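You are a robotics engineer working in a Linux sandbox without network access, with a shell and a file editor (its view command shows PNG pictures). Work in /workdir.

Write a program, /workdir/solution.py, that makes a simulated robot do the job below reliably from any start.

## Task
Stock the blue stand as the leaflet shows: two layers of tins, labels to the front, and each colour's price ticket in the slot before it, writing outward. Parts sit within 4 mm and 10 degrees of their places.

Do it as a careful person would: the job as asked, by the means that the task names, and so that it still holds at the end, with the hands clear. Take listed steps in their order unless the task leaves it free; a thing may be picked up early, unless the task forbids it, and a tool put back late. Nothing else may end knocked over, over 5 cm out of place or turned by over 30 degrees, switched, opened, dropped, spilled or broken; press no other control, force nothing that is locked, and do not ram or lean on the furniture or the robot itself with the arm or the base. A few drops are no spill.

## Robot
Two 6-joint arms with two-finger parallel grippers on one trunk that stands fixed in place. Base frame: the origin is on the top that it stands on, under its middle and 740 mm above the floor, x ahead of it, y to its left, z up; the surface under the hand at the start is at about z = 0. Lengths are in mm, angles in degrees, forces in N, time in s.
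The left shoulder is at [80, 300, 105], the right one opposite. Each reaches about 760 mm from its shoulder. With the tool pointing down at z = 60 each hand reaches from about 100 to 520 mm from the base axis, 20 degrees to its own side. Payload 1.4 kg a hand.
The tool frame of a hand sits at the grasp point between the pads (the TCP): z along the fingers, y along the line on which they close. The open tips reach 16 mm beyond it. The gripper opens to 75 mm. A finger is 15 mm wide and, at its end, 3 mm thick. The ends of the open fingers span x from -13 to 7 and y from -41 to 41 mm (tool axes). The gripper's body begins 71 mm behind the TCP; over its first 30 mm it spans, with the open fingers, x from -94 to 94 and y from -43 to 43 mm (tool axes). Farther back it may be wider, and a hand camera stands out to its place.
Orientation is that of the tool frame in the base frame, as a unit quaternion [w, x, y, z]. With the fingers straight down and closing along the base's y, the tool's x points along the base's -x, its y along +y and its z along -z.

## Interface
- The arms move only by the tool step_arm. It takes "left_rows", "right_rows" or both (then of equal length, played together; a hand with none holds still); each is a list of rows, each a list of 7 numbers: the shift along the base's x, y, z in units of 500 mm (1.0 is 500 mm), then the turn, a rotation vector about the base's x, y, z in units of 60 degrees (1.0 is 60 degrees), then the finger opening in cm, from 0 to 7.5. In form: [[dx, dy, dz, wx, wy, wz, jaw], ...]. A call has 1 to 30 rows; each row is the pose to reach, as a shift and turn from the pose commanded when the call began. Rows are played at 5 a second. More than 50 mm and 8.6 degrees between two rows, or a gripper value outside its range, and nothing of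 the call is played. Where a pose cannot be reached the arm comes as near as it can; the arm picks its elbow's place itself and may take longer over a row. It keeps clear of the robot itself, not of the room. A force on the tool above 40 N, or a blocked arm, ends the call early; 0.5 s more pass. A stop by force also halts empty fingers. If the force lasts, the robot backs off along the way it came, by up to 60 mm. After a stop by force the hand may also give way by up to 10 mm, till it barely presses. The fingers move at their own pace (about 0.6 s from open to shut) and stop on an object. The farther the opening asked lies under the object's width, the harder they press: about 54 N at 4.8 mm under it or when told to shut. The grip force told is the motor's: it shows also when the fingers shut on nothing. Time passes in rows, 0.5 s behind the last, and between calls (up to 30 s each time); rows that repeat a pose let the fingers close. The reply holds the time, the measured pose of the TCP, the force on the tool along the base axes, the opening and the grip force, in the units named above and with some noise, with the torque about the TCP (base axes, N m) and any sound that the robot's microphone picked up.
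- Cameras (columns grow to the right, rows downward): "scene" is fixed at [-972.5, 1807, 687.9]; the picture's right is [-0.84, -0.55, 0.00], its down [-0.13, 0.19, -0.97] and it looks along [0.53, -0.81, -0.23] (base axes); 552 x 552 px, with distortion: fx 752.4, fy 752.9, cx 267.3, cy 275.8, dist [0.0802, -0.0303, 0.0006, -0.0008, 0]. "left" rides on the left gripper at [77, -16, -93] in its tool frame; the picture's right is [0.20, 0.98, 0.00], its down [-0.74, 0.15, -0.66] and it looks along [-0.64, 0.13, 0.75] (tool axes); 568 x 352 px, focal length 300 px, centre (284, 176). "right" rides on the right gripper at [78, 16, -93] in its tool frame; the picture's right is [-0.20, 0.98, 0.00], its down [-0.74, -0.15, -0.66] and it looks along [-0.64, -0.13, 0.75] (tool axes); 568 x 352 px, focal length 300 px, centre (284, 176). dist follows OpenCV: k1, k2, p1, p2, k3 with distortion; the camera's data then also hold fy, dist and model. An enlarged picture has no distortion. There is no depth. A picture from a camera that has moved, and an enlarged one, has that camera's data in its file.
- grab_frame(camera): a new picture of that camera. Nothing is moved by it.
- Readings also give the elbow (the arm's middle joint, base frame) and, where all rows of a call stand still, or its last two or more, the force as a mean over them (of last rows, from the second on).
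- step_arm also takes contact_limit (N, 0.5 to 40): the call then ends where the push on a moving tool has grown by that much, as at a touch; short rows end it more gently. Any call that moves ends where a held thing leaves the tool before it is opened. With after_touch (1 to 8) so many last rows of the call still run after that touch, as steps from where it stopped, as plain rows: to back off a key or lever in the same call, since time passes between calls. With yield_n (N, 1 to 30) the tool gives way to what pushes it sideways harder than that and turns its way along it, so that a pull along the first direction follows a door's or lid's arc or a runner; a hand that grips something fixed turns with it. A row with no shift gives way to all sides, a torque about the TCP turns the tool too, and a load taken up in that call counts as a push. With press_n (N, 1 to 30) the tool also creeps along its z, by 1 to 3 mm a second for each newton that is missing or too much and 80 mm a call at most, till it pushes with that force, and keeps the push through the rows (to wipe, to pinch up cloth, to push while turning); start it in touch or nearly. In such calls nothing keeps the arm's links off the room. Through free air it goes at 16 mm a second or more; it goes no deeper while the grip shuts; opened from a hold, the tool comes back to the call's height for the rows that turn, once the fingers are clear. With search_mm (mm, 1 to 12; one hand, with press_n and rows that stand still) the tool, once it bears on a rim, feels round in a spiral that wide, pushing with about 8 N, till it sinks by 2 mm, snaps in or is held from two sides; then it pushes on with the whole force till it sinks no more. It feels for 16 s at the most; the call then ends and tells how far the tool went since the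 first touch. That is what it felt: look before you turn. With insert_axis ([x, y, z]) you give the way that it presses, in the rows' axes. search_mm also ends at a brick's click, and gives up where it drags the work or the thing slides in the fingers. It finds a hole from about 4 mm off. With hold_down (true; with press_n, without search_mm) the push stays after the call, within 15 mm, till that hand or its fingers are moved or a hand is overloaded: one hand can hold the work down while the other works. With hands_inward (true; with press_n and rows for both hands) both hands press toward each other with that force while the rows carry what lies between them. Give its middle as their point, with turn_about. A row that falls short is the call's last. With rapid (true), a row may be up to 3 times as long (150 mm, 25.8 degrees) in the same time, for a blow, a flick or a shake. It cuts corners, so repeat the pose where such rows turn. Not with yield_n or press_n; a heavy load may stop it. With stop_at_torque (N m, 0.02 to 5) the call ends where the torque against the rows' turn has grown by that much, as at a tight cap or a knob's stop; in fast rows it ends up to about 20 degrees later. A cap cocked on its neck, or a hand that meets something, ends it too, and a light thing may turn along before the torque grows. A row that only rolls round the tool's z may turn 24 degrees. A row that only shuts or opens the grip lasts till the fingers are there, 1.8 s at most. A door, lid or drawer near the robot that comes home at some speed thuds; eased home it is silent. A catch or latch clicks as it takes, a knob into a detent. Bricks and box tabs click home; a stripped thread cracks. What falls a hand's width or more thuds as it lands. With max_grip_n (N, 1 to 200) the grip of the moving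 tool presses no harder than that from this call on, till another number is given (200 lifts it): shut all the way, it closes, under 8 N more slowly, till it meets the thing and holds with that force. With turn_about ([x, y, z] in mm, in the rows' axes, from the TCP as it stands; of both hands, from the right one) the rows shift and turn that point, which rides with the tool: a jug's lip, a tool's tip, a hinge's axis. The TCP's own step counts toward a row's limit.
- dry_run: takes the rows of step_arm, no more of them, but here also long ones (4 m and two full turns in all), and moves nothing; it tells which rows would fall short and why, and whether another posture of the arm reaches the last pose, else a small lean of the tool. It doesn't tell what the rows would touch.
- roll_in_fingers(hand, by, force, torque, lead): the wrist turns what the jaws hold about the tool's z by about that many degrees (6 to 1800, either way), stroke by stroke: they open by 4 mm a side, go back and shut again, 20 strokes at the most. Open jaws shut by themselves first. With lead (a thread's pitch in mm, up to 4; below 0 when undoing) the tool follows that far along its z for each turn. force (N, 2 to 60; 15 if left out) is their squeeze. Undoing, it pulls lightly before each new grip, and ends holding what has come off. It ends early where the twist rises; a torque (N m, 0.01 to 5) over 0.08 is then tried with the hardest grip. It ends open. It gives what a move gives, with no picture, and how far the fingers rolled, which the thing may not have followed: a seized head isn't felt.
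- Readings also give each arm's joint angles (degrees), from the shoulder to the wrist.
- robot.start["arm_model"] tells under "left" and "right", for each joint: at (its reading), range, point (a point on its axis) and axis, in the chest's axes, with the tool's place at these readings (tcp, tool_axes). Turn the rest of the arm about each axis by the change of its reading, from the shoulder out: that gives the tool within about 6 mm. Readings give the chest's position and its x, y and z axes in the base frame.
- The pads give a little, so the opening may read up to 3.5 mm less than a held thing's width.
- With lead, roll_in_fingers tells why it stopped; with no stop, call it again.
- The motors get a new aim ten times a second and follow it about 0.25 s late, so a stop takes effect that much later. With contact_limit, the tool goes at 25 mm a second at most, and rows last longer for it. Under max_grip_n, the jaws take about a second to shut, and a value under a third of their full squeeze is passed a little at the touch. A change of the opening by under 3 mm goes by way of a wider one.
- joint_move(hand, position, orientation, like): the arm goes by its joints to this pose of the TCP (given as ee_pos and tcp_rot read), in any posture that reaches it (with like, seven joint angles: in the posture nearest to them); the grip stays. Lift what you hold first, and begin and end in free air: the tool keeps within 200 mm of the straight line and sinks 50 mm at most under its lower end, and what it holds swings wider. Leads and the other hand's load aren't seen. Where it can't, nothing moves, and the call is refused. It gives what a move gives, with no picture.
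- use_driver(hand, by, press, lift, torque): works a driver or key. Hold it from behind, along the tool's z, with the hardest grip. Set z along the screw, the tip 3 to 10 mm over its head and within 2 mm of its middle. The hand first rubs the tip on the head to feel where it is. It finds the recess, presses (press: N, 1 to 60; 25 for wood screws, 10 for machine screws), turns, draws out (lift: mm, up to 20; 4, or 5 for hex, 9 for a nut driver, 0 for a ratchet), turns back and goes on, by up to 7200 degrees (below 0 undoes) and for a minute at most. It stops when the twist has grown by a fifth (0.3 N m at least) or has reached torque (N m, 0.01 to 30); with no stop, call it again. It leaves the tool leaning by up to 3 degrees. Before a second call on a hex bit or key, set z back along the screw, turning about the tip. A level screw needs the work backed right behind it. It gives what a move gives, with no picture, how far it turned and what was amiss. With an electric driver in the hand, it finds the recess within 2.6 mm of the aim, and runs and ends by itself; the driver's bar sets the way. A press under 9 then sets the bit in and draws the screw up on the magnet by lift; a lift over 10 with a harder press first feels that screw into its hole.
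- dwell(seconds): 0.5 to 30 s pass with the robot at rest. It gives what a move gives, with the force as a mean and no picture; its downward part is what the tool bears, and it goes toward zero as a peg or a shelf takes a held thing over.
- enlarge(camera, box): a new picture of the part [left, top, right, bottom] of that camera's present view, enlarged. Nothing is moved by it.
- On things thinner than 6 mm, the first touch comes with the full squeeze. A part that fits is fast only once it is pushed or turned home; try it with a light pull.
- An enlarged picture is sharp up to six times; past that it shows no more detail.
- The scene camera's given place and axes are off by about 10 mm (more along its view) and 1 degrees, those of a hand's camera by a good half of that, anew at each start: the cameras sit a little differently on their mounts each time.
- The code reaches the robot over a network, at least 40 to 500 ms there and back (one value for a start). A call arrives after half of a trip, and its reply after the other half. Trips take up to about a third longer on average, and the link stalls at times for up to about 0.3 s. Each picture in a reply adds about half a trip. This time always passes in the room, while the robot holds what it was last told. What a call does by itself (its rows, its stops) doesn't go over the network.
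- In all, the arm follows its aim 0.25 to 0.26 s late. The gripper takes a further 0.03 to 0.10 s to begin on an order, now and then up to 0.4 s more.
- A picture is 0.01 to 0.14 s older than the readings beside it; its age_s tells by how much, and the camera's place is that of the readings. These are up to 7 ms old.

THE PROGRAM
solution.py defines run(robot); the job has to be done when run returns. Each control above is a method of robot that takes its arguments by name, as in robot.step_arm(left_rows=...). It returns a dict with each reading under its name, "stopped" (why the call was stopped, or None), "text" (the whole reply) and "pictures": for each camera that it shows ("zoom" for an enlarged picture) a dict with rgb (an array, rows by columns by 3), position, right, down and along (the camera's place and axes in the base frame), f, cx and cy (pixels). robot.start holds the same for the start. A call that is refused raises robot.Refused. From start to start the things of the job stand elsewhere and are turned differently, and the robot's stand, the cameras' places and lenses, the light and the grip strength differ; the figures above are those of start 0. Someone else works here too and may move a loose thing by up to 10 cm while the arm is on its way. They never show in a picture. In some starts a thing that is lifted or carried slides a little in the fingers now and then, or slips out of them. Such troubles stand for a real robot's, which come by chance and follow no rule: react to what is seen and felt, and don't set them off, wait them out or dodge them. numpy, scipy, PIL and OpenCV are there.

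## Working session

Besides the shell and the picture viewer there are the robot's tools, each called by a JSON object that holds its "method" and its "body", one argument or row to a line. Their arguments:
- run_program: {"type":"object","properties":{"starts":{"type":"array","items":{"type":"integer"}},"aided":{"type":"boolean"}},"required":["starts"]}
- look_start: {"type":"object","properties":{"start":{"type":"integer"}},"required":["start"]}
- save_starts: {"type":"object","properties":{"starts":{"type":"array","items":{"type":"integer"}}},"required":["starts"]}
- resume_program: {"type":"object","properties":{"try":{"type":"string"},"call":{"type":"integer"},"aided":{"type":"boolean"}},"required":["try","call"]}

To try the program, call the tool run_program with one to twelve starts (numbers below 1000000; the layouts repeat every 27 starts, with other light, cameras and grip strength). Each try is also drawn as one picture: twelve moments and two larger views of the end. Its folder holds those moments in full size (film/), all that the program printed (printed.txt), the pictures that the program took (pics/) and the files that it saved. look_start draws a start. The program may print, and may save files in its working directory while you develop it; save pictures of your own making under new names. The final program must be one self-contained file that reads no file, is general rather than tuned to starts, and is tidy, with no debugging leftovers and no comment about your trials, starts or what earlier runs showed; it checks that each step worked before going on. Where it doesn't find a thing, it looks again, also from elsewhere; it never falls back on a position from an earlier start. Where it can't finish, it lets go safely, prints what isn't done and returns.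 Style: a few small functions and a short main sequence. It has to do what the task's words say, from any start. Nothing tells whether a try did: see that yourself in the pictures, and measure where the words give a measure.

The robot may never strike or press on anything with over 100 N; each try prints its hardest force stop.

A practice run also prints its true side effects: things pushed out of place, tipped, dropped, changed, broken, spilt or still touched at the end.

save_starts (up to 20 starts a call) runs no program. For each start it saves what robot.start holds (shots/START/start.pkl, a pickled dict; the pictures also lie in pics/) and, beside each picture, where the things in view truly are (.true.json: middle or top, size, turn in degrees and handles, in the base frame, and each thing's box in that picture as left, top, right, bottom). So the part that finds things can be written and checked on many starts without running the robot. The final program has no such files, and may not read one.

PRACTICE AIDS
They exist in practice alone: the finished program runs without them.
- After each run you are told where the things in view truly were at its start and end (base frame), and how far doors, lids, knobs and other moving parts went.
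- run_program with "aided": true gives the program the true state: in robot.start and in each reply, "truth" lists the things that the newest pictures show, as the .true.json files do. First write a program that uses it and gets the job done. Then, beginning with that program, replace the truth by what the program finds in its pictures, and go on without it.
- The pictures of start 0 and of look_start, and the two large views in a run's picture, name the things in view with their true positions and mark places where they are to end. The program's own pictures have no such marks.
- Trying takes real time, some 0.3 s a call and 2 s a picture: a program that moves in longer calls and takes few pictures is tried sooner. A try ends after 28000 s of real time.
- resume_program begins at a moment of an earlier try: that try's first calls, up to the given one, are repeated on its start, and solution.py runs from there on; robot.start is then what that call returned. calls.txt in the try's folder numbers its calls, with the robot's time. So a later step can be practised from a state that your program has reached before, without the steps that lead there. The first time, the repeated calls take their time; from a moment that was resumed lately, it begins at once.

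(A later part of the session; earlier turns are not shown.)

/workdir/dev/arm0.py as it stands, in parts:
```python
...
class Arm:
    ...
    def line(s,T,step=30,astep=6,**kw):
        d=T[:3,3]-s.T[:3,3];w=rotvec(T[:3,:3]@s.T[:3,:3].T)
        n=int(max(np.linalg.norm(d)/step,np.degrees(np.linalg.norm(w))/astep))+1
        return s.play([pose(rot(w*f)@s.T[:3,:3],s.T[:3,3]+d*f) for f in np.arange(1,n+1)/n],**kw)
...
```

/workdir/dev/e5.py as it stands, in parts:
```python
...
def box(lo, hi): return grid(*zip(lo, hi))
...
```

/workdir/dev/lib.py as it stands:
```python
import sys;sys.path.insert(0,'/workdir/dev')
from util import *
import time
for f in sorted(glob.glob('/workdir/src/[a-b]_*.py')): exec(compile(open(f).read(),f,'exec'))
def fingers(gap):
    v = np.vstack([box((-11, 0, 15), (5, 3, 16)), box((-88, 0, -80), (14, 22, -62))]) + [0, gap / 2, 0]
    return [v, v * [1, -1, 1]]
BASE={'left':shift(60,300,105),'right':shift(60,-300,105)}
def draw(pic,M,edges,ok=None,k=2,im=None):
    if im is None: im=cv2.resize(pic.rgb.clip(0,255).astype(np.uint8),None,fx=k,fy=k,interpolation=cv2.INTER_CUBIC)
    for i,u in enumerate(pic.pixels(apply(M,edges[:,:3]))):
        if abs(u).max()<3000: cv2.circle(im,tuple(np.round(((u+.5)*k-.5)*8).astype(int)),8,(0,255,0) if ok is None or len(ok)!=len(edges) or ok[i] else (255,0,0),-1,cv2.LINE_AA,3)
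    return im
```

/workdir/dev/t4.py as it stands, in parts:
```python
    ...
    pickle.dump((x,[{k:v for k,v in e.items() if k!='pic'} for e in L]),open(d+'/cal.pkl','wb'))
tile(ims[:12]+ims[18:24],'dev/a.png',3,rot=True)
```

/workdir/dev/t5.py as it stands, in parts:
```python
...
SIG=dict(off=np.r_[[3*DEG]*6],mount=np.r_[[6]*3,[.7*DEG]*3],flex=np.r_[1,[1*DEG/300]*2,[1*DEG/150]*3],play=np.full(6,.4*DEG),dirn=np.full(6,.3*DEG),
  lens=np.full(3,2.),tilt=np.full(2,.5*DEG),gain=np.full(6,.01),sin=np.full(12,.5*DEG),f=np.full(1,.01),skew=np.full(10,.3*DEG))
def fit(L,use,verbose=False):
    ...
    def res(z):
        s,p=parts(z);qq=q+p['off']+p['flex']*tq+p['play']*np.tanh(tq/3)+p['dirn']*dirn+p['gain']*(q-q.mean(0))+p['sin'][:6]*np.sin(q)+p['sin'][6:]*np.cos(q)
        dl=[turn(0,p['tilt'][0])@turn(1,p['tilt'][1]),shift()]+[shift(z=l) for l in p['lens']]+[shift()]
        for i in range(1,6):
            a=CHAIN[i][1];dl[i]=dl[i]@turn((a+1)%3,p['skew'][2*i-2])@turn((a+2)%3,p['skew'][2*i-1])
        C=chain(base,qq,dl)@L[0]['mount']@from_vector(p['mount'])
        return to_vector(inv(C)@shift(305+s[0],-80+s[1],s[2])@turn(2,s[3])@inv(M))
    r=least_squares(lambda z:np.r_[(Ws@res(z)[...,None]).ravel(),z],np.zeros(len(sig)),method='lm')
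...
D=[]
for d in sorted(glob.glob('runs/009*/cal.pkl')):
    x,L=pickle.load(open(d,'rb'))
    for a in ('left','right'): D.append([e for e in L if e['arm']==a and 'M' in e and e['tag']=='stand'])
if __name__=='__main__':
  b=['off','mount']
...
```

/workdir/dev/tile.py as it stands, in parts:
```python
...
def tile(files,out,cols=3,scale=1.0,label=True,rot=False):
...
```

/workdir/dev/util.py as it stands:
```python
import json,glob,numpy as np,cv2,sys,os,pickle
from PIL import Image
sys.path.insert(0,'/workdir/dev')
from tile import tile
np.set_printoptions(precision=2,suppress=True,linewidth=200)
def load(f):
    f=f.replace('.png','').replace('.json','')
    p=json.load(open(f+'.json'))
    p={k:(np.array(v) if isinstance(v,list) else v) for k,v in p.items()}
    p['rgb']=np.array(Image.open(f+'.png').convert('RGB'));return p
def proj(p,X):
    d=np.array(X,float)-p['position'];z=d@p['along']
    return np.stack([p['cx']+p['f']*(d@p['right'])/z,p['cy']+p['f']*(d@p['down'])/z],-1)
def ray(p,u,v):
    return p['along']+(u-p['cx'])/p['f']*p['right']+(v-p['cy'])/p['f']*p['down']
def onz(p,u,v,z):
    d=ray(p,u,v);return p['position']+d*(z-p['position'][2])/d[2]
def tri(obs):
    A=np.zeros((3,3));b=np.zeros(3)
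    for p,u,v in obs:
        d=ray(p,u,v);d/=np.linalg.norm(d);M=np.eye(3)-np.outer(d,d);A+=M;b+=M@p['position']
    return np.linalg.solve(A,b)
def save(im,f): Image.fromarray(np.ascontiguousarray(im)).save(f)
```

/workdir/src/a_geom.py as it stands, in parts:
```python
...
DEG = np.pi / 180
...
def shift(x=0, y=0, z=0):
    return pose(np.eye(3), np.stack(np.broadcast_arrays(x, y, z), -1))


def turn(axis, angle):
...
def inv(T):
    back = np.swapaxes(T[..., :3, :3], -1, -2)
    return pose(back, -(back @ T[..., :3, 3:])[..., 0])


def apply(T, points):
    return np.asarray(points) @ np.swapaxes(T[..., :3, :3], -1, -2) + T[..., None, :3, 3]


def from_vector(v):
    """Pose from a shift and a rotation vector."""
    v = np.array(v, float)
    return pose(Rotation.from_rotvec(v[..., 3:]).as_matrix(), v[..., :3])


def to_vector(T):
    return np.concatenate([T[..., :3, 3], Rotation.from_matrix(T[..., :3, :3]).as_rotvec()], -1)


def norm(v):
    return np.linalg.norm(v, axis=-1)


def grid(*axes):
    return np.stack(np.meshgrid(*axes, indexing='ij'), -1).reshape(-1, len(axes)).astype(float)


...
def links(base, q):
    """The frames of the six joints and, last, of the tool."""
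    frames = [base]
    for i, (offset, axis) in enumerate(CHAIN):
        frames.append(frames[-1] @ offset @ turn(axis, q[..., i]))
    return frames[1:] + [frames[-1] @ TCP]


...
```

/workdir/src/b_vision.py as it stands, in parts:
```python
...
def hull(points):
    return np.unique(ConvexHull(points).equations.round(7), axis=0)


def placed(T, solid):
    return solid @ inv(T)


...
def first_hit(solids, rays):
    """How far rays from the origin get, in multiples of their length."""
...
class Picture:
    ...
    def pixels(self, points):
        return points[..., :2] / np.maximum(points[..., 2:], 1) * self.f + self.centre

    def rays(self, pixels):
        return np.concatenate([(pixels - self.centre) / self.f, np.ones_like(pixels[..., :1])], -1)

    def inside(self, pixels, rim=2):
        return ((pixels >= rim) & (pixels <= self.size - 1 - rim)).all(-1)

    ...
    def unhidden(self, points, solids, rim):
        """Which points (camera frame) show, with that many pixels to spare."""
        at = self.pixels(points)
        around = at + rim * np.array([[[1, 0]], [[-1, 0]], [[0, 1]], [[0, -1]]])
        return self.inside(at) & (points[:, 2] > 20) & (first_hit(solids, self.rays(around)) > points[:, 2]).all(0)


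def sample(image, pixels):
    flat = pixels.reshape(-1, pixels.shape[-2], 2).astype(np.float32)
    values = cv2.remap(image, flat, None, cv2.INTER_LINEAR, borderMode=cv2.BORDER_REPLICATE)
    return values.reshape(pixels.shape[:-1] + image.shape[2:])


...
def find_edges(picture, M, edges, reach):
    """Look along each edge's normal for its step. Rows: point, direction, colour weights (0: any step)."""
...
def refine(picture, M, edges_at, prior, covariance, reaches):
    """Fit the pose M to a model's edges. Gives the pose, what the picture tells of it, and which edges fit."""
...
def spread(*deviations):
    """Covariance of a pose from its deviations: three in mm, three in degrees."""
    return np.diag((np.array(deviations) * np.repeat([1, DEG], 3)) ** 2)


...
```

```bash
cd /workdir; sed -i "s/skew=np.full(10,.3\*DEG))/skew=np.full(10,.3*DEG),st=np.full(2,.5*DEG),sc=np.full(1,.01))/; s/@turn(2,s\[3\])@inv(M))/@turn(2,s[3])@turn(0,p['st'][0])@turn(1,p['st'][1])@inv(pose(M[:,:3,:3],M[:,:3,3]*(1+p['sc']))))/" dev/t5.py;  python3 dev/t5.py "[['st'],['st','flex'],['tilt','flex'],['st','flex','tilt'],['st','flex','sc'],['st','flex','dirn'],['st','flex','skew'],['st','flex','lens'],['st','flex','sin'],['st','flex','play']]"
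```

```text
['st'] ev 231.8 chi 1.62 [1.23 1.3  0.92 0.2  0.2  0.16]
    st mean [-0.01  1.  ] sd [0.54 0.42]
['st', 'flex'] ev 221.0 chi 1.28 [1.19 1.22 0.9  0.17 0.17 0.16]
    st mean [-0.03  0.93] sd [0.43 0.47]
    flex mean [0.   0.19 0.66 0.08 0.79 0.  ] sd [0.   0.24 0.36 0.22 0.37 0.  ]
['tilt', 'flex'] ev 220.1 chi 1.28 [1.1  1.2  0.88 0.17 0.16 0.17]
    tilt mean [ 0.05 -1.07] sd [0.38 0.48]
    flex mean [0.   0.23 0.5  0.23 0.97 0.  ] sd [0.   0.23 0.43 0.27 0.36 0.  ]
['st', 'flex', 'tilt'] ev 219.8 chi 1.23 [1.13 1.28 0.89 0.17 0.17 0.17]
    st mean [0.05 0.39] sd [0.43 0.41]
    flex mean [0.   0.22 0.54 0.2  0.93 0.  ] sd [0.   0.26 0.31 0.19 0.41 0.  ]
    tilt mean [ 0.09 -0.69] sd [0.36 0.44]
['st', 'flex', 'sc'] ev 216.5 chi 1.18 [1.07 1.29 1.02 0.17 0.18 0.16]
    st mean [-0.02  1.07] sd [0.44 0.51]
    flex mean [0.   0.42 0.16 0.24 0.78 0.  ] sd [0.   0.25 0.4  0.21 0.39 0.  ]
    sc mean [-0.5] sd [0.28]
['st', 'flex', 'dirn'] ev 228.2 chi 0.98 [1.18 1.11 0.82 0.17 0.17 0.14]
    st mean [-0.05  0.9 ] sd [0.44 0.47]
    flex mean [0.   0.15 0.66 0.12 0.62 0.  ] sd [0.   0.24 0.38 0.25 0.4  0.  ]
    dirn mean [-0.09  0.14  0.08  0.06 -0.1  -0.11] sd [0.17 0.21 0.14 0.12 0.18 0.13]
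['st', 'flex', 'skew'] ev 216.3 chi 0.99 [1.19 0.98 0.96 0.15 0.19 0.13]
    st mean [-0.01  0.84] sd [0.57 0.53]
    flex mean [0.   0.15 0.56 0.12 0.78 0.  ] sd [0.   0.24 0.37 0.24 0.61 0.  ]
    skew mean [-0.03 -0.11 -0.1  -0.34  0.01 -0.    0.22  0.18  0.    0.3 ] sd [0.22 0.33 1.04 0.42 0.45 0.47 0.43 0.49 0.05 0.24]
['st', 'flex', 'lens'] ev 216.0 chi 1.14 [1.02 1.3  0.99 0.17 0.18 0.16]
    st mean [-0.04  1.02] sd [0.46 0.5 ]
    flex mean [0.   0.38 0.32 0.22 0.83 0.  ] sd [0.   0.23 0.41 0.25 0.44 0.  ]
    lens mean [0.75 0.36 0.23] sd [0.46 0.48 0.68]
['st', 'flex', 'sin'] ev 220.4 chi 0.92 [1.17 0.9  0.99 0.15 0.19 0.14]
    st mean [-0.05  1.04] sd [0.46 0.45]
    flex mean [0.   0.22 0.15 0.25 0.71 0.  ] sd [0.   0.27 0.49 0.3  0.56 0.  ]
    sin mean [-0.29  0.05  0.09  0.05 -0.19 -0.12  0.01  0.75 -0.35  0.22 -0.05 -0.03] sd [0.36 0.32 0.67 0.66 0.47 0.11 0.44 0.76 0.28 0.54 0.74 0.28]
['st', 'flex', 'play'] ev 218.4 chi 1.18 [1.14 1.2  0.87 0.17 0.17 0.17]
    st mean [-0.03  0.92] sd [0.44 0.47]
    flex mean [0.   0.17 0.66 0.13 0.27 0.  ] sd [0.   0.23 0.36 0.2  0.57 0.  ]
    play mean [ 0.    0.01 -0.04  0.02  0.24  0.  ] sd [0.   0.02 0.03 0.12 0.22 0.  ]
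```

```bash
cd /workdir; cat > dev/t6.py <<'E'
from lib import *
# unwrap tins using the stand-calibrated cameras and the true places
KIND={'sardine tin':0,'chili sardine tin':1,'corned beef tin':2,'meat loaf tin':3}
def things(L):
    T={}
    for e in L:
        t=e['truth'];t=t['things'] if isinstance(t,dict) else t
        for a in t or []: T[tuple(a['centre'])]=a
    return list(T.values())
if __name__=='__main__':
  for d in sorted(glob.glob('runs/009*/cal.pkl')):
    L=pickle.load(open(d.replace('cal','log'),'rb'));th=things(L);print(d,len(th),sum('tin' in t['name'] for t in th))
  print([(t['name'],t['centre'],t['yaw']) for t in th if t['centre'][1]<0])
  ims=[np.array(Image.open(f'runs/007_start4/pics/{n}_left.png').convert('RGB'))[::-1,::-1][105:352,215:395] for n in ('018','041','064')]
  tile(ims,'dev/a.png',3,3.2)
E
python3 dev/t6.py
```

```text
runs/009_start0/cal.pkl 17 14
runs/009_start14/cal.pkl 17 14
runs/009_start16/cal.pkl 17 14
runs/009_start18/cal.pkl 17 14
runs/009_start2/cal.pkl 17 14
runs/009_start21/cal.pkl 18 15
runs/009_start24/cal.pkl 16 13
runs/009_start6/cal.pkl 17 14
runs/009_start9/cal.pkl 18 15
[('sardine tin', [265.0, -522.0, 48.0], -121.0), ('sardine tin', [419.0, -594.0, 48.0], -107.0), ('price ticket', [150.0, -236.0, 29.0], -90.0), ('chili sardine tin', [338.0, -475.0, 48.0], -109.0), ('chili sardine tin', [260.0, -439.0, 48.0], -113.0), ('chili sardine tin', [343.0, -558.0, 48.0], -17.0), ('price ticket', [149.0, -37.0, 29.0], -90.0), ('corned beef tin', [271.0, -604.0, 48.0], -106.0), ('price ticket', [150.0, -336.0, 29.0], -90.0), ('meat loaf tin', [407.0, -427.0, 48.0], -53.0)]
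```

View /workdir/dev/a.png

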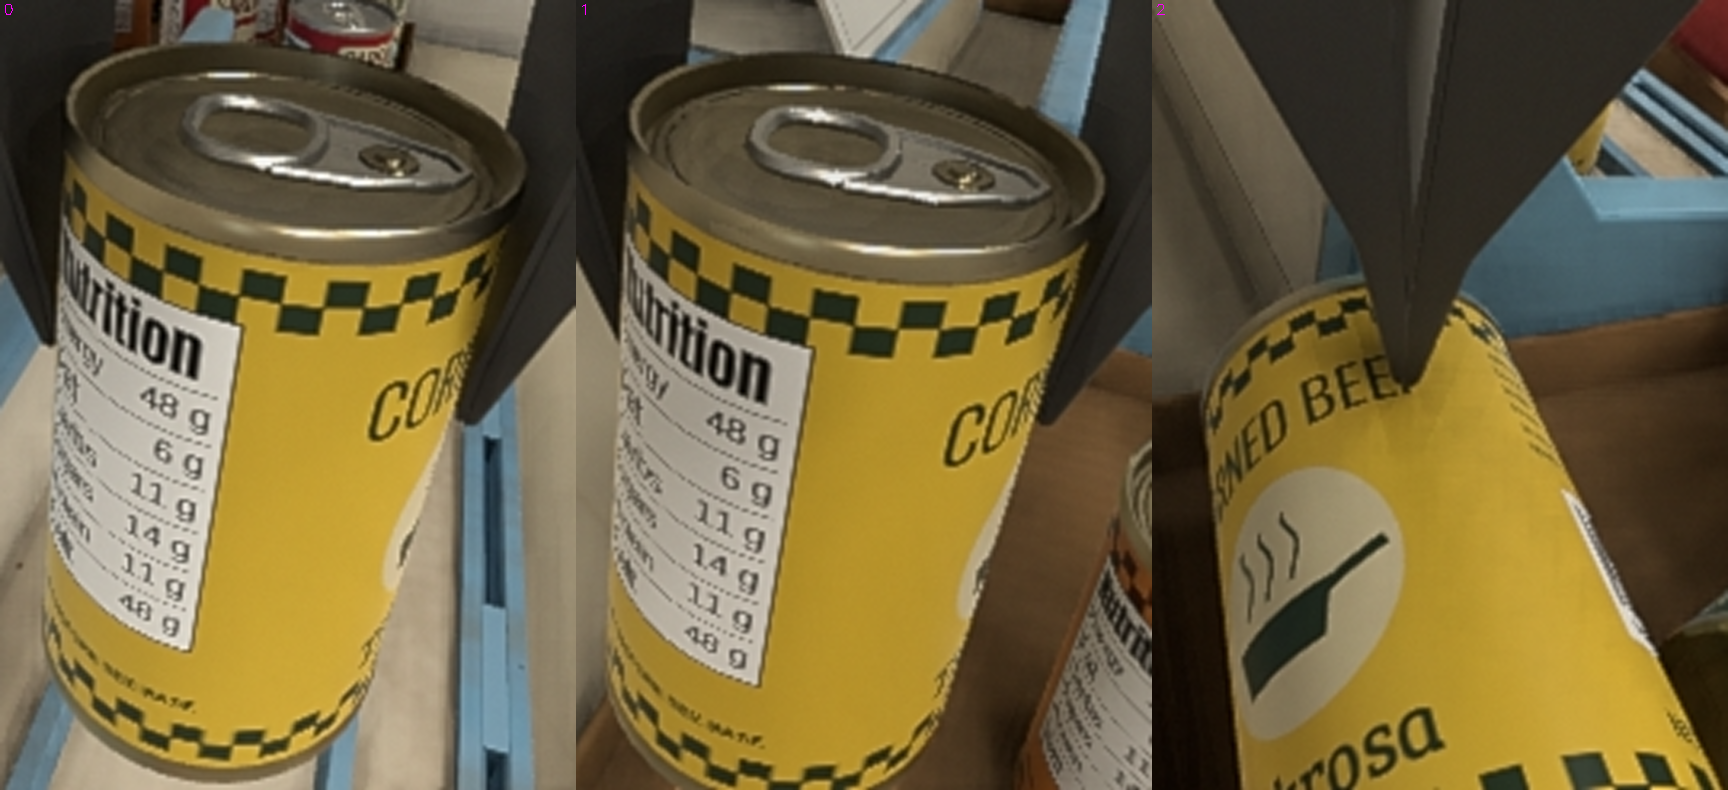

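```bash
cd /workdir; cat >> dev/lib.py <<'E'
KIND={'sardine tin':0,'chili sardine tin':1,'corned beef tin':2,'meat loaf tin':3}
def things(L):
    T={}
    for e in L:
        t=e['truth'];t=t['things'] if isinstance(t,dict) else t
        for a in t or []: T[tuple(a['centre'])]=a
    return list(T.values())
def cam_of(e,x):
    k=4+12*(e['arm']=='right');mt=e['mount']@from_vector(x[k+6:k+12]);S=shift(*x[:3])@turn(2,x[3])
    C=S@inv(e['M']) if 'M' in e else links(BASE[e['arm']],e['q']+x[k:k+6])[-1]@mt
    return C,mt
E
cat > dev/t6.py <<'E'
from lib import *
from scipy.signal import fftconvolve
from scipy.ndimage import maximum_filter
def lids(pic,C,z,bl):
    xs,ys=np.arange(80,580,1.),np.arange(-680,620,1.)
    P=apply(inv(C),grid(xs,ys,[z])).reshape(len(xs),len(ys),3);uv=pic.pixels(P)
    free=np.isinf(first_hit(bl,pic.rays(grid(np.arange(0,568,4),np.arange(0,352,4))))).reshape(142,88).T.astype(np.float32)
    ok=pic.inside(uv)&(P[...,2]>30)&(norm(P)<2.2*(C[2,3]-z))&(norm(P)<520)&(sample(free,uv/4)>.9)
    top=cv2.GaussianBlur(np.log(sample(pic.rgb,uv)+25),(0,0),.7);gx,gy=np.gradient(top,axis=(0,1));g=((gx+1j*gy)**2).sum(-1)
    g=g/(abs(g)+.004)*ok
    k=np.arange(-29,30)[:,None]+1j*np.arange(-29,30);ring=np.clip(2.2-abs(abs(k)-26),0,1);ring/=ring.sum()
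    cover=fftconvolve(ok,ring,'same');s=fftconvolve(g,ring*np.exp(-2j*np.angle(k)),'same').real/np.maximum(cover,.7)*(cover>.6)
    i,j=np.nonzero((s==maximum_filter(s,41))&(s>.2))
    sub=lambda a,b,c:.5*(a-c)/(a-2*b+c)
    return np.c_[xs[i]+sub(s[i-1,j],s[i,j],s[i+1,j]),ys[j]+sub(s[i,j-1],s[i,j],s[i,j+1]),s[i,j],cover[i,j]]
if __name__=='__main__':
  OBS=[];fp=[]
  for d in sorted(glob.glob('runs/009*/cal.pkl')):
    x,Lc=pickle.load(open(d,'rb'));L=pickle.load(open(d.replace('cal','log'),'rb'));th=[t for t in things(L) if 'tin' in t['name']];XY=np.array([t['centre'][:2] for t in th]);E=[]
    for n,(e,ec) in enumerate(zip(L,Lc)):
        C,mt=cam_of(ec,x);pic=Picture(e['pic']);bl=[placed(inv(mt),hull(f)) for f in fingers(75)]
        for l in lids(pic,C,91,bl):
            k=norm(XY-l[:2]).argmin()
            if norm(XY[k]-l[:2])<25: OBS.append((d,n,th[k],l,C));E.append(np.r_[XY[k],l[:2]-XY[k],l[2]])
            else: fp.append(l[2])
    E=np.array(E);E=E[E[:,4]>.35];print(d,len(E),'stand yaw %.2f'%(x[3]/DEG),'L',np.median(E[E[:,1]>0,2:4],0),E[E[:,1]>0,2:4].std(0),'R',np.median(E[E[:,1]<0,2:4],0),E[E[:,1]<0,2:4].std(0))
  print(np.histogram([o[3][2] for o in OBS],np.arange(.2,.9,.05))[0],np.histogram(fp,np.arange(.2,.9,.05))[0])
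  pickle.dump(OBS,open('dev/lids.pkl','wb'))
E
time python3 dev/t6.py
```

```text
runs/009_start0/cal.pkl 72 stand yaw -1.18 L [ 5.96 -8.21] [2.56 3.59] R [-8.32 -8.7 ] [3.6  6.18]
runs/009_start14/cal.pkl 81 stand yaw 1.43 L [-12.29  11.48] [3.4 5.2] R [6.24 5.1 ] [2.42 3.77]
runs/009_start16/cal.pkl 87 stand yaw 1.77 L [ 1.02 11.15] [3.32 3.35] R [20.71  8.16] [1.29 2.64]
runs/009_start18/cal.pkl 65 stand yaw -2.50 L [ 18.95 -11.39] [4.48 3.21] R [-8.5  -6.48] [5.34 6.94]
runs/009_start2/cal.pkl 86 stand yaw 0.14 L [-9.81  2.99] [2.65 3.33] R [-7.63  0.26] [2.61 4.59]
runs/009_start21/cal.pkl 76 stand yaw 0.74 L [-19.04   5.01] [1.81 1.94] R [-9.59  1.23] [1.63 3.47]
runs/009_start24/cal.pkl 73 stand yaw -1.97 L [ 6.48 -9.8 ] [4.48 4.22] R [-15.31  -9.39] [3.54 4.26]
runs/009_start6/cal.pkl 80 stand yaw 0.94 L [-3.06  6.58] [2.86 5.27] R [8.59 5.35] [1.18 4.1 ]
runs/009_start9/cal.pkl 101 stand yaw 0.63 L [4.79 3.77] [4.17 4.1 ] R [12.3   1.91] [4.37 3.55]
[ 23  11  15  22  22  23  31  76 119 162 167  82  14] [2212 1065  631  284   79   26   13   11   25   37   23   11    2]
real	2m13.519s
user	2m35.192s
sys	0m15.956s
```

```bash
cd /workdir; cat > dev/t7.py <<'E'
from lib import *
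OBS=[o for o in pickle.load(open('dev/lids.pkl','rb')) if o[3][2]>.55]
side=[[] for k in range(4)];lid=[[] for k in range(4)];cur=None
A,Z=np.meshgrid(np.arange(-180,180,1.)*DEG,np.arange(46,-46,-.5));Nn=np.stack([-np.cos(A),-np.sin(A),0*A],-1);XS=Nn*26.6;XS[...,2]=Z
g=np.arange(32,-32,-.4);XL=grid(g,g,[41]).reshape(len(g),len(g),3)
for d,n,t,l,C in OBS:
    if d!=cur: cur=d;x,Lc=pickle.load(open(d,'rb'));L=pickle.load(open(d.replace('cal','log'),'rb'))
    pic=Picture(L[n]['pic']);T=shift(l[0],l[1],47)@turn(2,(t['yaw']+90)*DEG+x[3]);M=inv(C)@T;k=KIND[t['name']]
    if norm(M[:3,3])>380: continue
    mt=cam_of(Lc[n],x)[1];bl=[placed(inv(mt),hull(f)) for f in fingers(75)]
    eye=inv(M)[:3,3];P=apply(M,XS.reshape(-1,3));uv=pic.pixels(P)
    v=eye-XS.reshape(-1,3);ok=((v*Nn.reshape(-1,3)).sum(1)/norm(v)>.3)&pic.inside(uv)&np.isinf(first_hit(bl,pic.rays(uv)))
    for o in OBS:
        if o[0]==d and o[1]==n and o[3] is not l:
            ok&=first_hit([placed(inv(C)@shift(o[3][0],o[3][1],47),hull(box((-25,-25,-44),(25,25,44))))],pic.rays(uv))>P[:,2]
    im=sample(pic.rgb,uv.reshape(A.shape+(2,)));im[~ok.reshape(A.shape)]=np.nan;side[k].append(im.astype(np.float16))
    lid[k].append(sample(pic.rgb,pic.pixels(apply(M,XL.reshape(-1,3))).reshape(len(g),len(g),2)))
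import warnings;warnings.simplefilter('ignore')
S=[np.nan_to_num(np.nanmedian(np.array(s,np.float32),0)) for s in side];LL=[np.median(s,0) for s in lid];print([len(s) for s in side])
pickle.dump((S,LL),open('dev/tex.pkl','wb'))
ims=[]
for s,l in zip(S,LL):
    im=np.zeros((184,360+160,3));im[:,:360]=s;im[:160,360:]=l;im=cv2.resize((im*1.2).clip(0,255).astype(np.uint8),None,fx=2,fy=2,interpolation=cv2.INTER_CUBIC)
    for a in range(0,720,60): cv2.line(im,(a,0),(a,8),(255,0,255))
    ims.append(im)
tile(ims,'dev/a.png',1,1.2,label=False)
E
time python3 dev/t7.py
```

```text
[79, 131, 111, 69]
real	1m19.248s
user	2m13.283s
sys	0m9.206s
```

View /workdir/dev/a.png

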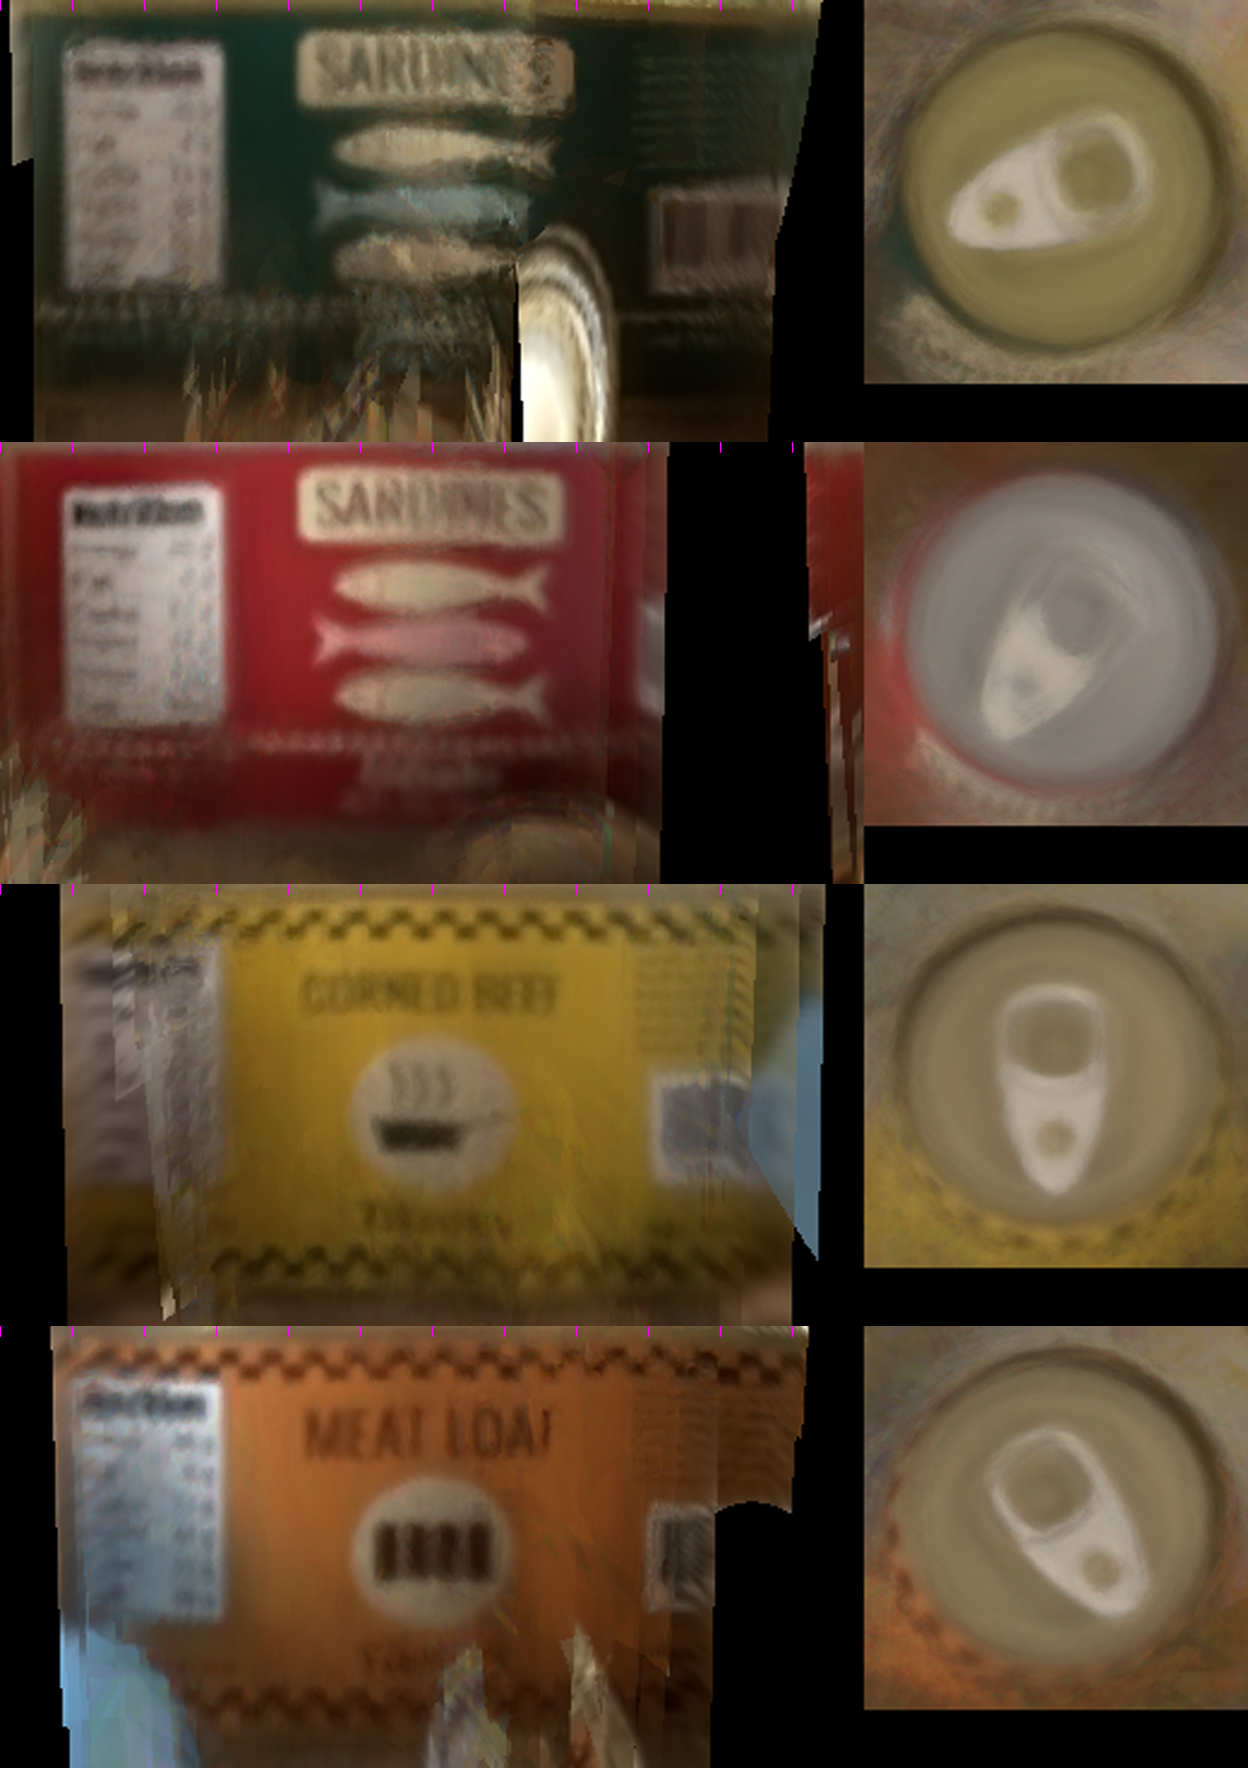

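```bash
cd /workdir; cat > dev/tinm.py <<'E'
from lib import *
TINT = np.array([(-1, .6, .4), (1, -.6, -.4), (.4, .6, -1), (1, -.5, -.5)])
NOSE = np.array([-70, -29, 0, 31]) * DEG
g0=dict(r1=26.8,z1=43.3,rb=26.5,r2=26.9,z2=39.5,z3=-40,r4=26.8,z4=-43.3,p0=-153,p1=-87,pb=-19,pt=31.5,b0=90,b1=146,bb=-19,bt=4,t0=-55,t1=55,tb=21,tt=36)
def wall(azimuth, z, radius):
    azimuth, z = np.broadcast_arrays(azimuth, z)
    return np.stack([-radius * np.cos(azimuth), -radius * np.sin(azimuth), z], -1)
def ring(a, z, r, colour, sign=1):
    return np.c_[wall(a, z, r), sign * wall(a + np.pi / 2, 0, 1), np.tile(colour, (len(a), 1))]
def post(a, z, r, colour, sign=1):
    return np.c_[wall(a, z, r), np.tile([0, 0, sign, *colour], (len(z), 1))]
def all_edges(eye, kind, g):
    g=type('G',(),g);a=np.arange(0,360,5)*DEG;t=TINT[kind];none=np.zeros(3)
    mid=np.arctan2(-eye[1],-eye[0]);half=np.arccos(min(26.5/norm(eye[:2]),1));zs=np.arange(-38,39,3.)
    E=[ring(a,g.z1,g.r1,none),ring(a,g.z2,g.r2,t,-1),ring(a,g.z3,g.rb,t),ring(a,g.z4,g.r4,none),post(mid+half,zs,g.rb,none),post(mid-half,zs,g.rb,none)]
    for a0,a1,z0,z1 in ((g.p0,g.p1,g.pb,g.pt),(g.b0,g.b1,g.bb,g.bt),(g.t0,g.t1,g.tb,g.tt))[:3 if kind<2 else 2]:
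        aa=np.linspace(a0,a1,12)[1:-1]*DEG;zz=np.linspace(z0,z1,12)[1:-1]
        E+=[ring(aa,z1,g.rb,t),ring(aa,z0,g.rb,t,-1),post(a0*DEG,zz,g.rb,t),post(a1*DEG,zz,g.rb,t,-1)]
    return np.vstack(E),np.concatenate([[i]*len(e) for i,e in enumerate(E)])
def select(pic,M,E,cls,bl):
    eye=inv(M)[:3,3];n=E[:,:3]*[1,1,0]/26.6;v=eye-E[:,:3];c=(n*v).sum(1)/norm(v)
    ok=np.where(cls==0,c<0,np.where((cls==4)|(cls==5),norm(eye[:2])>.3*norm(eye),np.where(cls==1,c>.08,c>.25)))
    return ok&pic.unhidden(apply(M,E[:,:3]),bl,2)
TIN=hull(np.vstack([wall(np.arange(16)*np.pi/8,z,27.3) for z in (-43.75,43.75)]))
def edges_fn(pic,kind,g,bl):
    def f(M):
        E,cls=all_edges(inv(M)[:3,3],kind,g);return E[select(pic,M,E,cls,bl)]
    return f
E
cat > dev/t8.py <<'E'
from tinm import *
OBS=[o for o in pickle.load(open('dev/lids.pkl','rb')) if o[3][2]>.5];cur=None;D=[];ims=[]
g=pickle.load(open('dev/g.pkl','rb')) if os.path.exists('dev/g.pkl') else g0
for d,n,t,l,C in OBS:
    if d!=cur: cur=d;x,Lc=pickle.load(open(d,'rb'));L=pickle.load(open(d.replace('cal','log'),'rb'))
    T=shift(l[0],l[1],47.5)@turn(2,(t['yaw']+90)*DEG+x[3]);M=inv(C)@T;k=KIND[t['name']]
    if norm(M[:3,3])>330 or 'M' not in Lc[n]: continue
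    pic=Picture(L[n]['pic']);mt=cam_of(Lc[n],x)[1];bl=[placed(inv(mt),hull(f)) for f in fingers(75)]
    bl+=[placed(inv(C)@shift(o[3][0],o[3][1],47.5),TIN) for o in OBS if o[0]==d and o[1]==n and o[3] is not l]
    M1,H,ok=refine(pic,M,edges_fn(pic,k,g,bl),M,spread(3,3,1,.3,.3,.5),(5,3,2,2))
    E,cls=all_edges(inv(M1)[:3,3],k,g);s=select(pic,M1,E,cls,bl)
    if s.sum()<60: continue
    f,tg,nn=find_edges(pic,M1,E[s],2);D.append(dict(M=M1,M0=M,k=k,idx=np.nonzero(s)[0][f],tg=tg[f],n=nn[f],cls=cls[s][f],tot=np.bincount(cls[s],minlength=18),d=d,i=n,t=t,C=C))
    if len(ims)<40 and s.sum()>130 and len(D)%2:
        im=draw(pic,M1,E[s],ok,3);u=(pic.pixels(M1[:3,3])*3).astype(int);ims.append(np.pad(im,((150,150),(150,150),(0,0)))[max(u[1],0):u[1]+300,max(u[0],0):u[0]+300])
print(len(D));tile(ims[:20],'dev/a.png',5,rot=True)
keys=[k for k in g if k!='r1x'];sig=np.array([.3 if k[0]=='r' else 2 for k in keys]);v=np.array([g[k] for k in keys],float);v0=np.array([g0[k] for k in keys])
def res(o,M,v): return ((o['tg']-pic.pixels(apply(M,all_edges(inv(o['M'])[:3,3],o['k'],dict(zip(keys,v)))[0][o['idx'],:3])))*o['n']).sum(1)
for it in range(2):
    A=np.diag(1/sig**2)*10;b=-A@(v-v0)
    for o in D:
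        r=res(o,o['M'],v);Jp=np.array([res(o,o['M']@from_vector(e*1e-4),v)-r for e in np.eye(6)]).T*1e4;Jg=np.array([res(o,o['M'],v+e*1e-3)-r for e in np.eye(len(v))]).T*1e3
        w=1/(1+(r/.5)**2);W=np.linalg.inv(spread(9,9,1,.3,.3,.5));Hp=np.linalg.inv(Jp.T*w@Jp+W);K=Jg.T*w@Jp;bp=-Jp.T@(w*r)-W@to_vector(inv(o['M0'])@o['M'])
        A+=Jg.T*w@Jg-K@Hp@K.T;b+=-Jg.T@(w*r)-K@Hp@bp;o['tmp']=Hp,K,bp;o['r']=r
    dv=np.linalg.solve(A,b);v+=dv
    for o in D: Hp,K,bp=o['tmp'];o['M']=o['M']@from_vector(Hp@(bp-K.T@dv))
g=dict(zip(keys,v));print({k:round(float(a),2) for k,a in g.items()});pickle.dump(g,open('dev/g.pkl','wb'));pickle.dump(D,open('dev/tinobs.pkl','wb'))
for k in range(4):
    r=np.concatenate([o['r'] for o in D if o['k']==k]);c=np.concatenate([o['cls'] for o in D if o['k']==k]);tot=sum(o['tot'] for o in D if o['k']==k)
    print(k,' '.join('%d:%.2f/%.2f/%.0f%%'%(i,np.median(r[c==i]),np.median(abs(r[c==i])),100*(c==i).sum()/tot[i]) for i in range(18) if (c==i).sum()>20))
E
rm -f dev/g.pkl; export OMP_NUM_THREADS=1; time python3 dev/t8.py;python3 dev/t8.py
```

```text
131
{'r1': 26.9, 'z1': 42.89, 'rb': 26.59, 'r2': 26.65, 'z2': 39.89, 'z3': -40.16, 'r4': 26.78, 'z4': -43.32, 'p0': -154.59, 'p1': -87.45, 'pb': -18.92, 'pt': 32.6, 'b0': 90.27, 'b1': 146.0, 'bb': -18.41, 'bt': 4.58, 't0': -55.82, 't1': 55.7, 'tb': 20.03, 'tt': 35.15}
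0 0:0.38/0.55/99% 1:-0.52/0.57/84% 2:0.12/0.21/60% 3:0.61/0.78/74% 4:-0.12/0.27/99% 5:0.05/0.27/100% 6:0.39/0.39/89% 9:-0.04/0.24/87% 14:-0.00/0.29/88% 15:0.13/0.36/67% 16:0.09/0.21/100%
1 0:-0.06/0.21/100% 1:-0.22/0.28/98% 2:0.00/0.21/78% 3:0.26/0.88/92% 4:-0.17/0.26/100% 5:0.08/0.19/100% 6:-0.01/0.14/100% 7:0.13/0.22/93% 8:0.39/0.40/98% 9:-0.10/0.19/100% 12:-0.67/0.99/91% 14:-0.63/0.65/93% 15:0.18/0.27/97% 16:0.16/0.26/100% 17:0.19/0.28/96%
2 0:0.04/0.32/99% 1:0.06/1.11/62% 2:0.15/0.43/62% 3:0.10/0.38/88% 4:0.09/0.17/98% 5:-0.07/0.17/99% 9:0.36/0.36/98% 10:0.24/0.24/100% 11:-0.56/0.59/97% 12:0.01/0.31/98%
3 0:0.04/0.40/99% 1:-0.26/0.67/67% 2:-0.22/0.56/68% 3:0.01/0.66/79% 4:0.03/0.19/99% 5:0.01/0.17/98% 6:0.12/0.36/81% 7:-0.16/0.19/84% 9:-0.03/0.19/98% 12:0.03/0.26/77%
132
{'r1': 26.96, 'z1': 42.6, 'rb': 26.62, 'r2': 26.64, 'z2': 40.35, 'z3': -40.3, 'r4': 26.77, 'z4': -43.3, 'p0': -154.73, 'p1': -87.48, 'pb': -18.75, 'pt': 33.05, 'b0': 90.37, 'b1': 146.0, 'bb': -18.29, 'bt': 4.58, 't0': -55.96, 't1': 55.89, 'tb': 19.88, 'tt': 34.95}
0 0:0.24/0.42/99% 1:-0.10/0.18/85% 2:0.07/0.14/59% 3:0.45/0.77/77% 4:-0.08/0.24/100% 5:0.03/0.28/100% 6:0.32/0.32/89% 9:0.10/0.27/87% 14:0.16/0.24/90% 15:0.08/0.19/68% 16:0.04/0.22/99%
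1 0:-0.11/0.29/100% 1:-0.00/0.20/99% 2:0.01/0.18/77% 3:0.33/0.83/91% 4:-0.12/0.20/100% 5:0.03/0.17/100% 6:-0.04/0.16/100% 7:0.05/0.18/92% 8:0.15/0.18/98% 9:-0.09/0.22/100% 14:-0.26/0.31/96% 15:0.07/0.21/97% 16:0.07/0.20/100% 17:0.12/0.17/96%
2 0:0.17/0.37/99% 1:-0.52/0.92/77% 2:0.01/0.42/63% 3:-0.05/0.47/88% 4:0.07/0.17/98% 5:-0.04/0.17/99% 9:0.28/0.29/100% 10:0.18/0.18/100% 11:-0.38/0.39/97% 12:0.06/0.27/99%
3 0:0.11/0.42/100% 1:-0.31/0.55/71% 2:-0.13/0.40/66% 3:0.04/0.73/79% 4:0.02/0.17/99% 5:0.03/0.16/98% 6:0.13/0.36/95% 7:-0.23/0.23/83% 9:-0.02/0.17/98% 12:0.10/0.20/83%
real	0m33.448s
user	0m31.662s
sys	0m0.760s
```

View /workdir/dev/a.png

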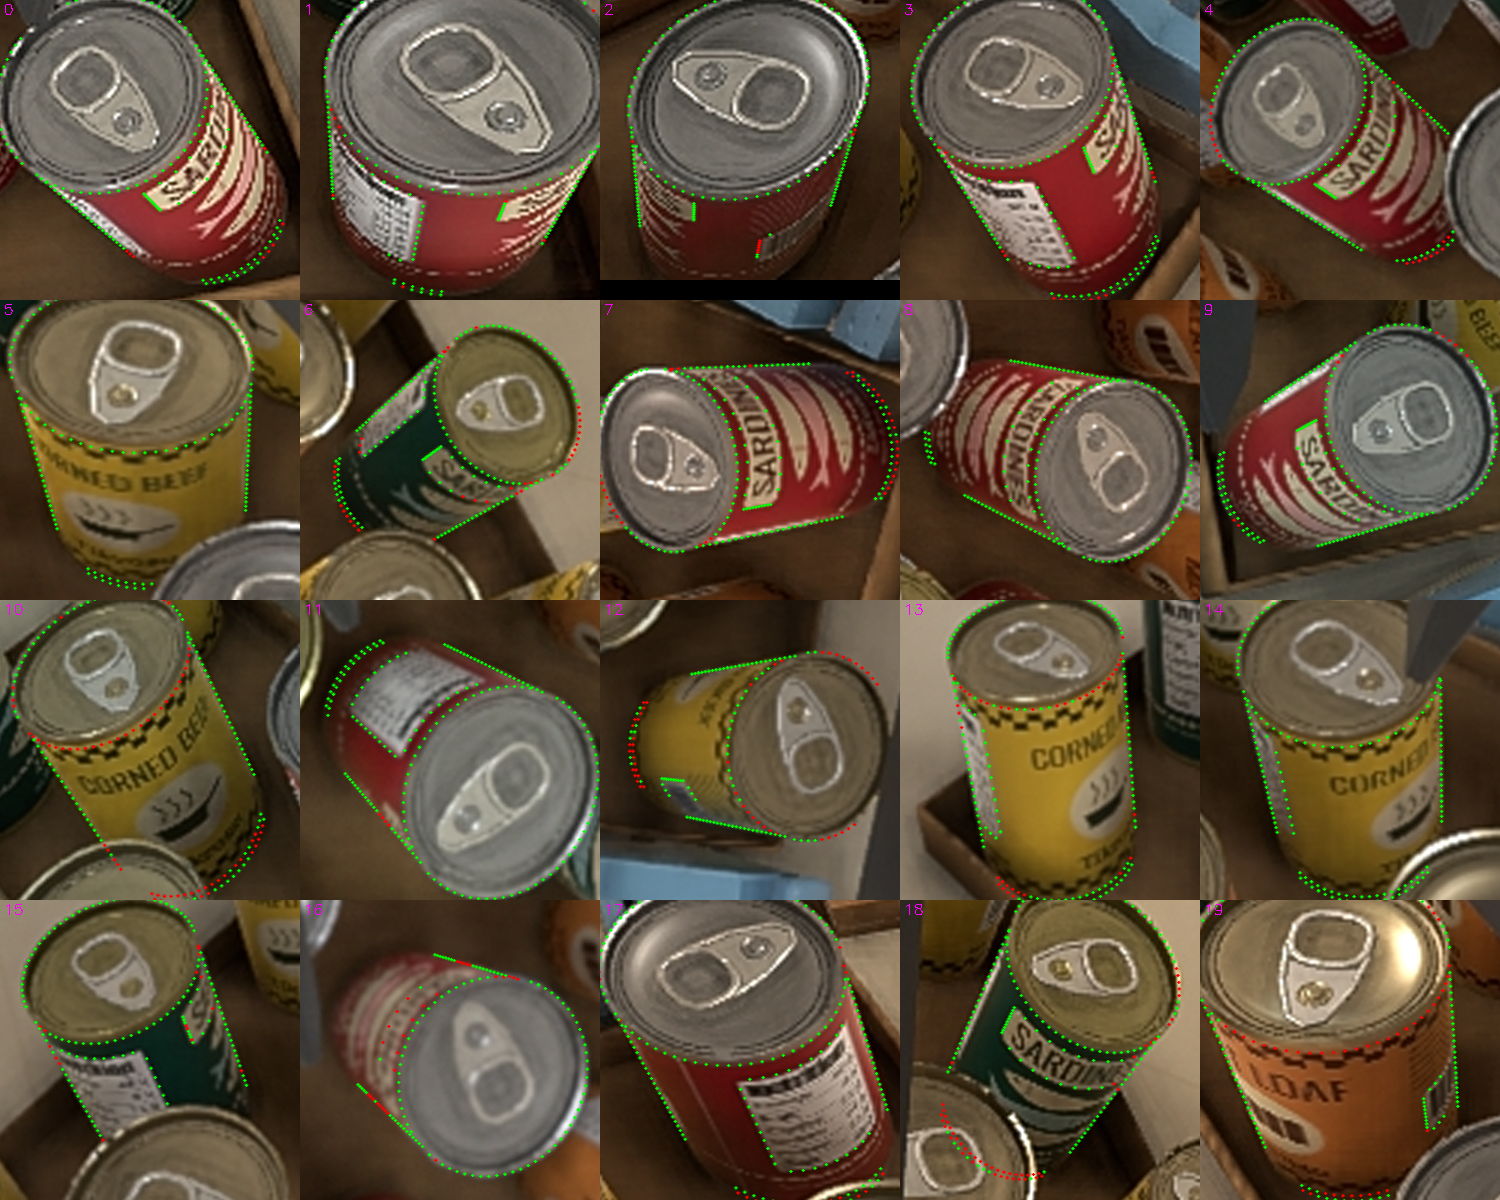

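```bash
cd /workdir; cat > dev/t9.py <<'E'
from tinm import *
from scipy.optimize import least_squares
D=pickle.load(open('dev/tinobs.pkl','rb'));g=pickle.load(open('dev/g.pkl','rb'))
pic=Picture(dict(rgb=np.ones((352,568,3)),f=300.4,cx=284,cy=176))
ds=sorted({o['d'] for o in D});X={d:pickle.load(open(d,'rb')) for d in ds}
for o in D:
    e=X[o['d']][1][o['i']];o['S']=e['M'];o['H']=e['H'];o['P']=all_edges(inv(o['M'])[:3,3],o['k'],g)[0][o['idx'],:3]
D=[o for o in D if np.sqrt(np.diag(np.linalg.inv(o['H']))[:3]).max()<2 and o['k']<2 or np.sqrt(np.diag(np.linalg.inv(o['H']))[:3]).max()<1.5];print(len(D))
def unpack(z,o):
    s=z[5+3*ds.index(o['d']):][:3];x=X[o['d']][0];t=o['t']
    T=inv(shift(x[0]+s[0],x[1]+s[1],z[0])@turn(2,s[2]/300)@turn(1,z[1]/300)@turn(0,z[2]/300))@shift(t['centre'][0],t['centre'][1],47.5)@turn(2,(t['yaw']+90)*DEG)
    S=o['S'].copy();S[:3,3]*=1+z[3]/100
    return S@T
def res(z):
    out=[]
    for o in D:
        r=((o['tg']-pic.pixels(apply(unpack(z,o),o['P'])))*o['n']).sum(1);out.append(r[::3])
    return np.r_[np.concatenate(out),z[4]]
r=least_squares(res,np.zeros(5+3*len(ds)),loss='soft_l1',f_scale=.5);print('dz %.2f pitch %.2f roll %.2f scale%% %.2f'%(r.x[0],r.x[1]/300/DEG,r.x[2]/300/DEG,r.x[3]),np.median(abs(r.fun)))
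for i,d in enumerate(ds): print(d,X[d][0][:2]+r.x[5+3*i:][:2],r.x[7+3*i]/300/DEG,sum(o['d']==d for o in D))
E
python3 dev/t9.py
```

```text
102
dz 0.86 pitch -0.33 roll 0.04 scale% -0.81 0.5793760238722091
runs/009_start0/cal.pkl [310.32 -49.53] 0.020658184988651497 10
runs/009_start14/cal.pkl [309.66 -49.92] 0.02448958175566359 9
runs/009_start16/cal.pkl [ 309.66 -149.79] -0.03805147201752093 11
runs/009_start18/cal.pkl [310.11 -99.91] 0.06566950248977746 5
runs/009_start2/cal.pkl [ 309.8  -149.76] 0.10801728783078138 13
runs/009_start21/cal.pkl [309.7  -49.77] -0.02449061521083358 16
runs/009_start24/cal.pkl [ 310.24 -149.46] 0.06777757919138244 12
runs/009_start6/cal.pkl [ 309.84 -149.82] -0.007378652662034891 13
runs/009_start9/cal.pkl [ 309.82 -149.78] -0.0033847937971023864 13
```

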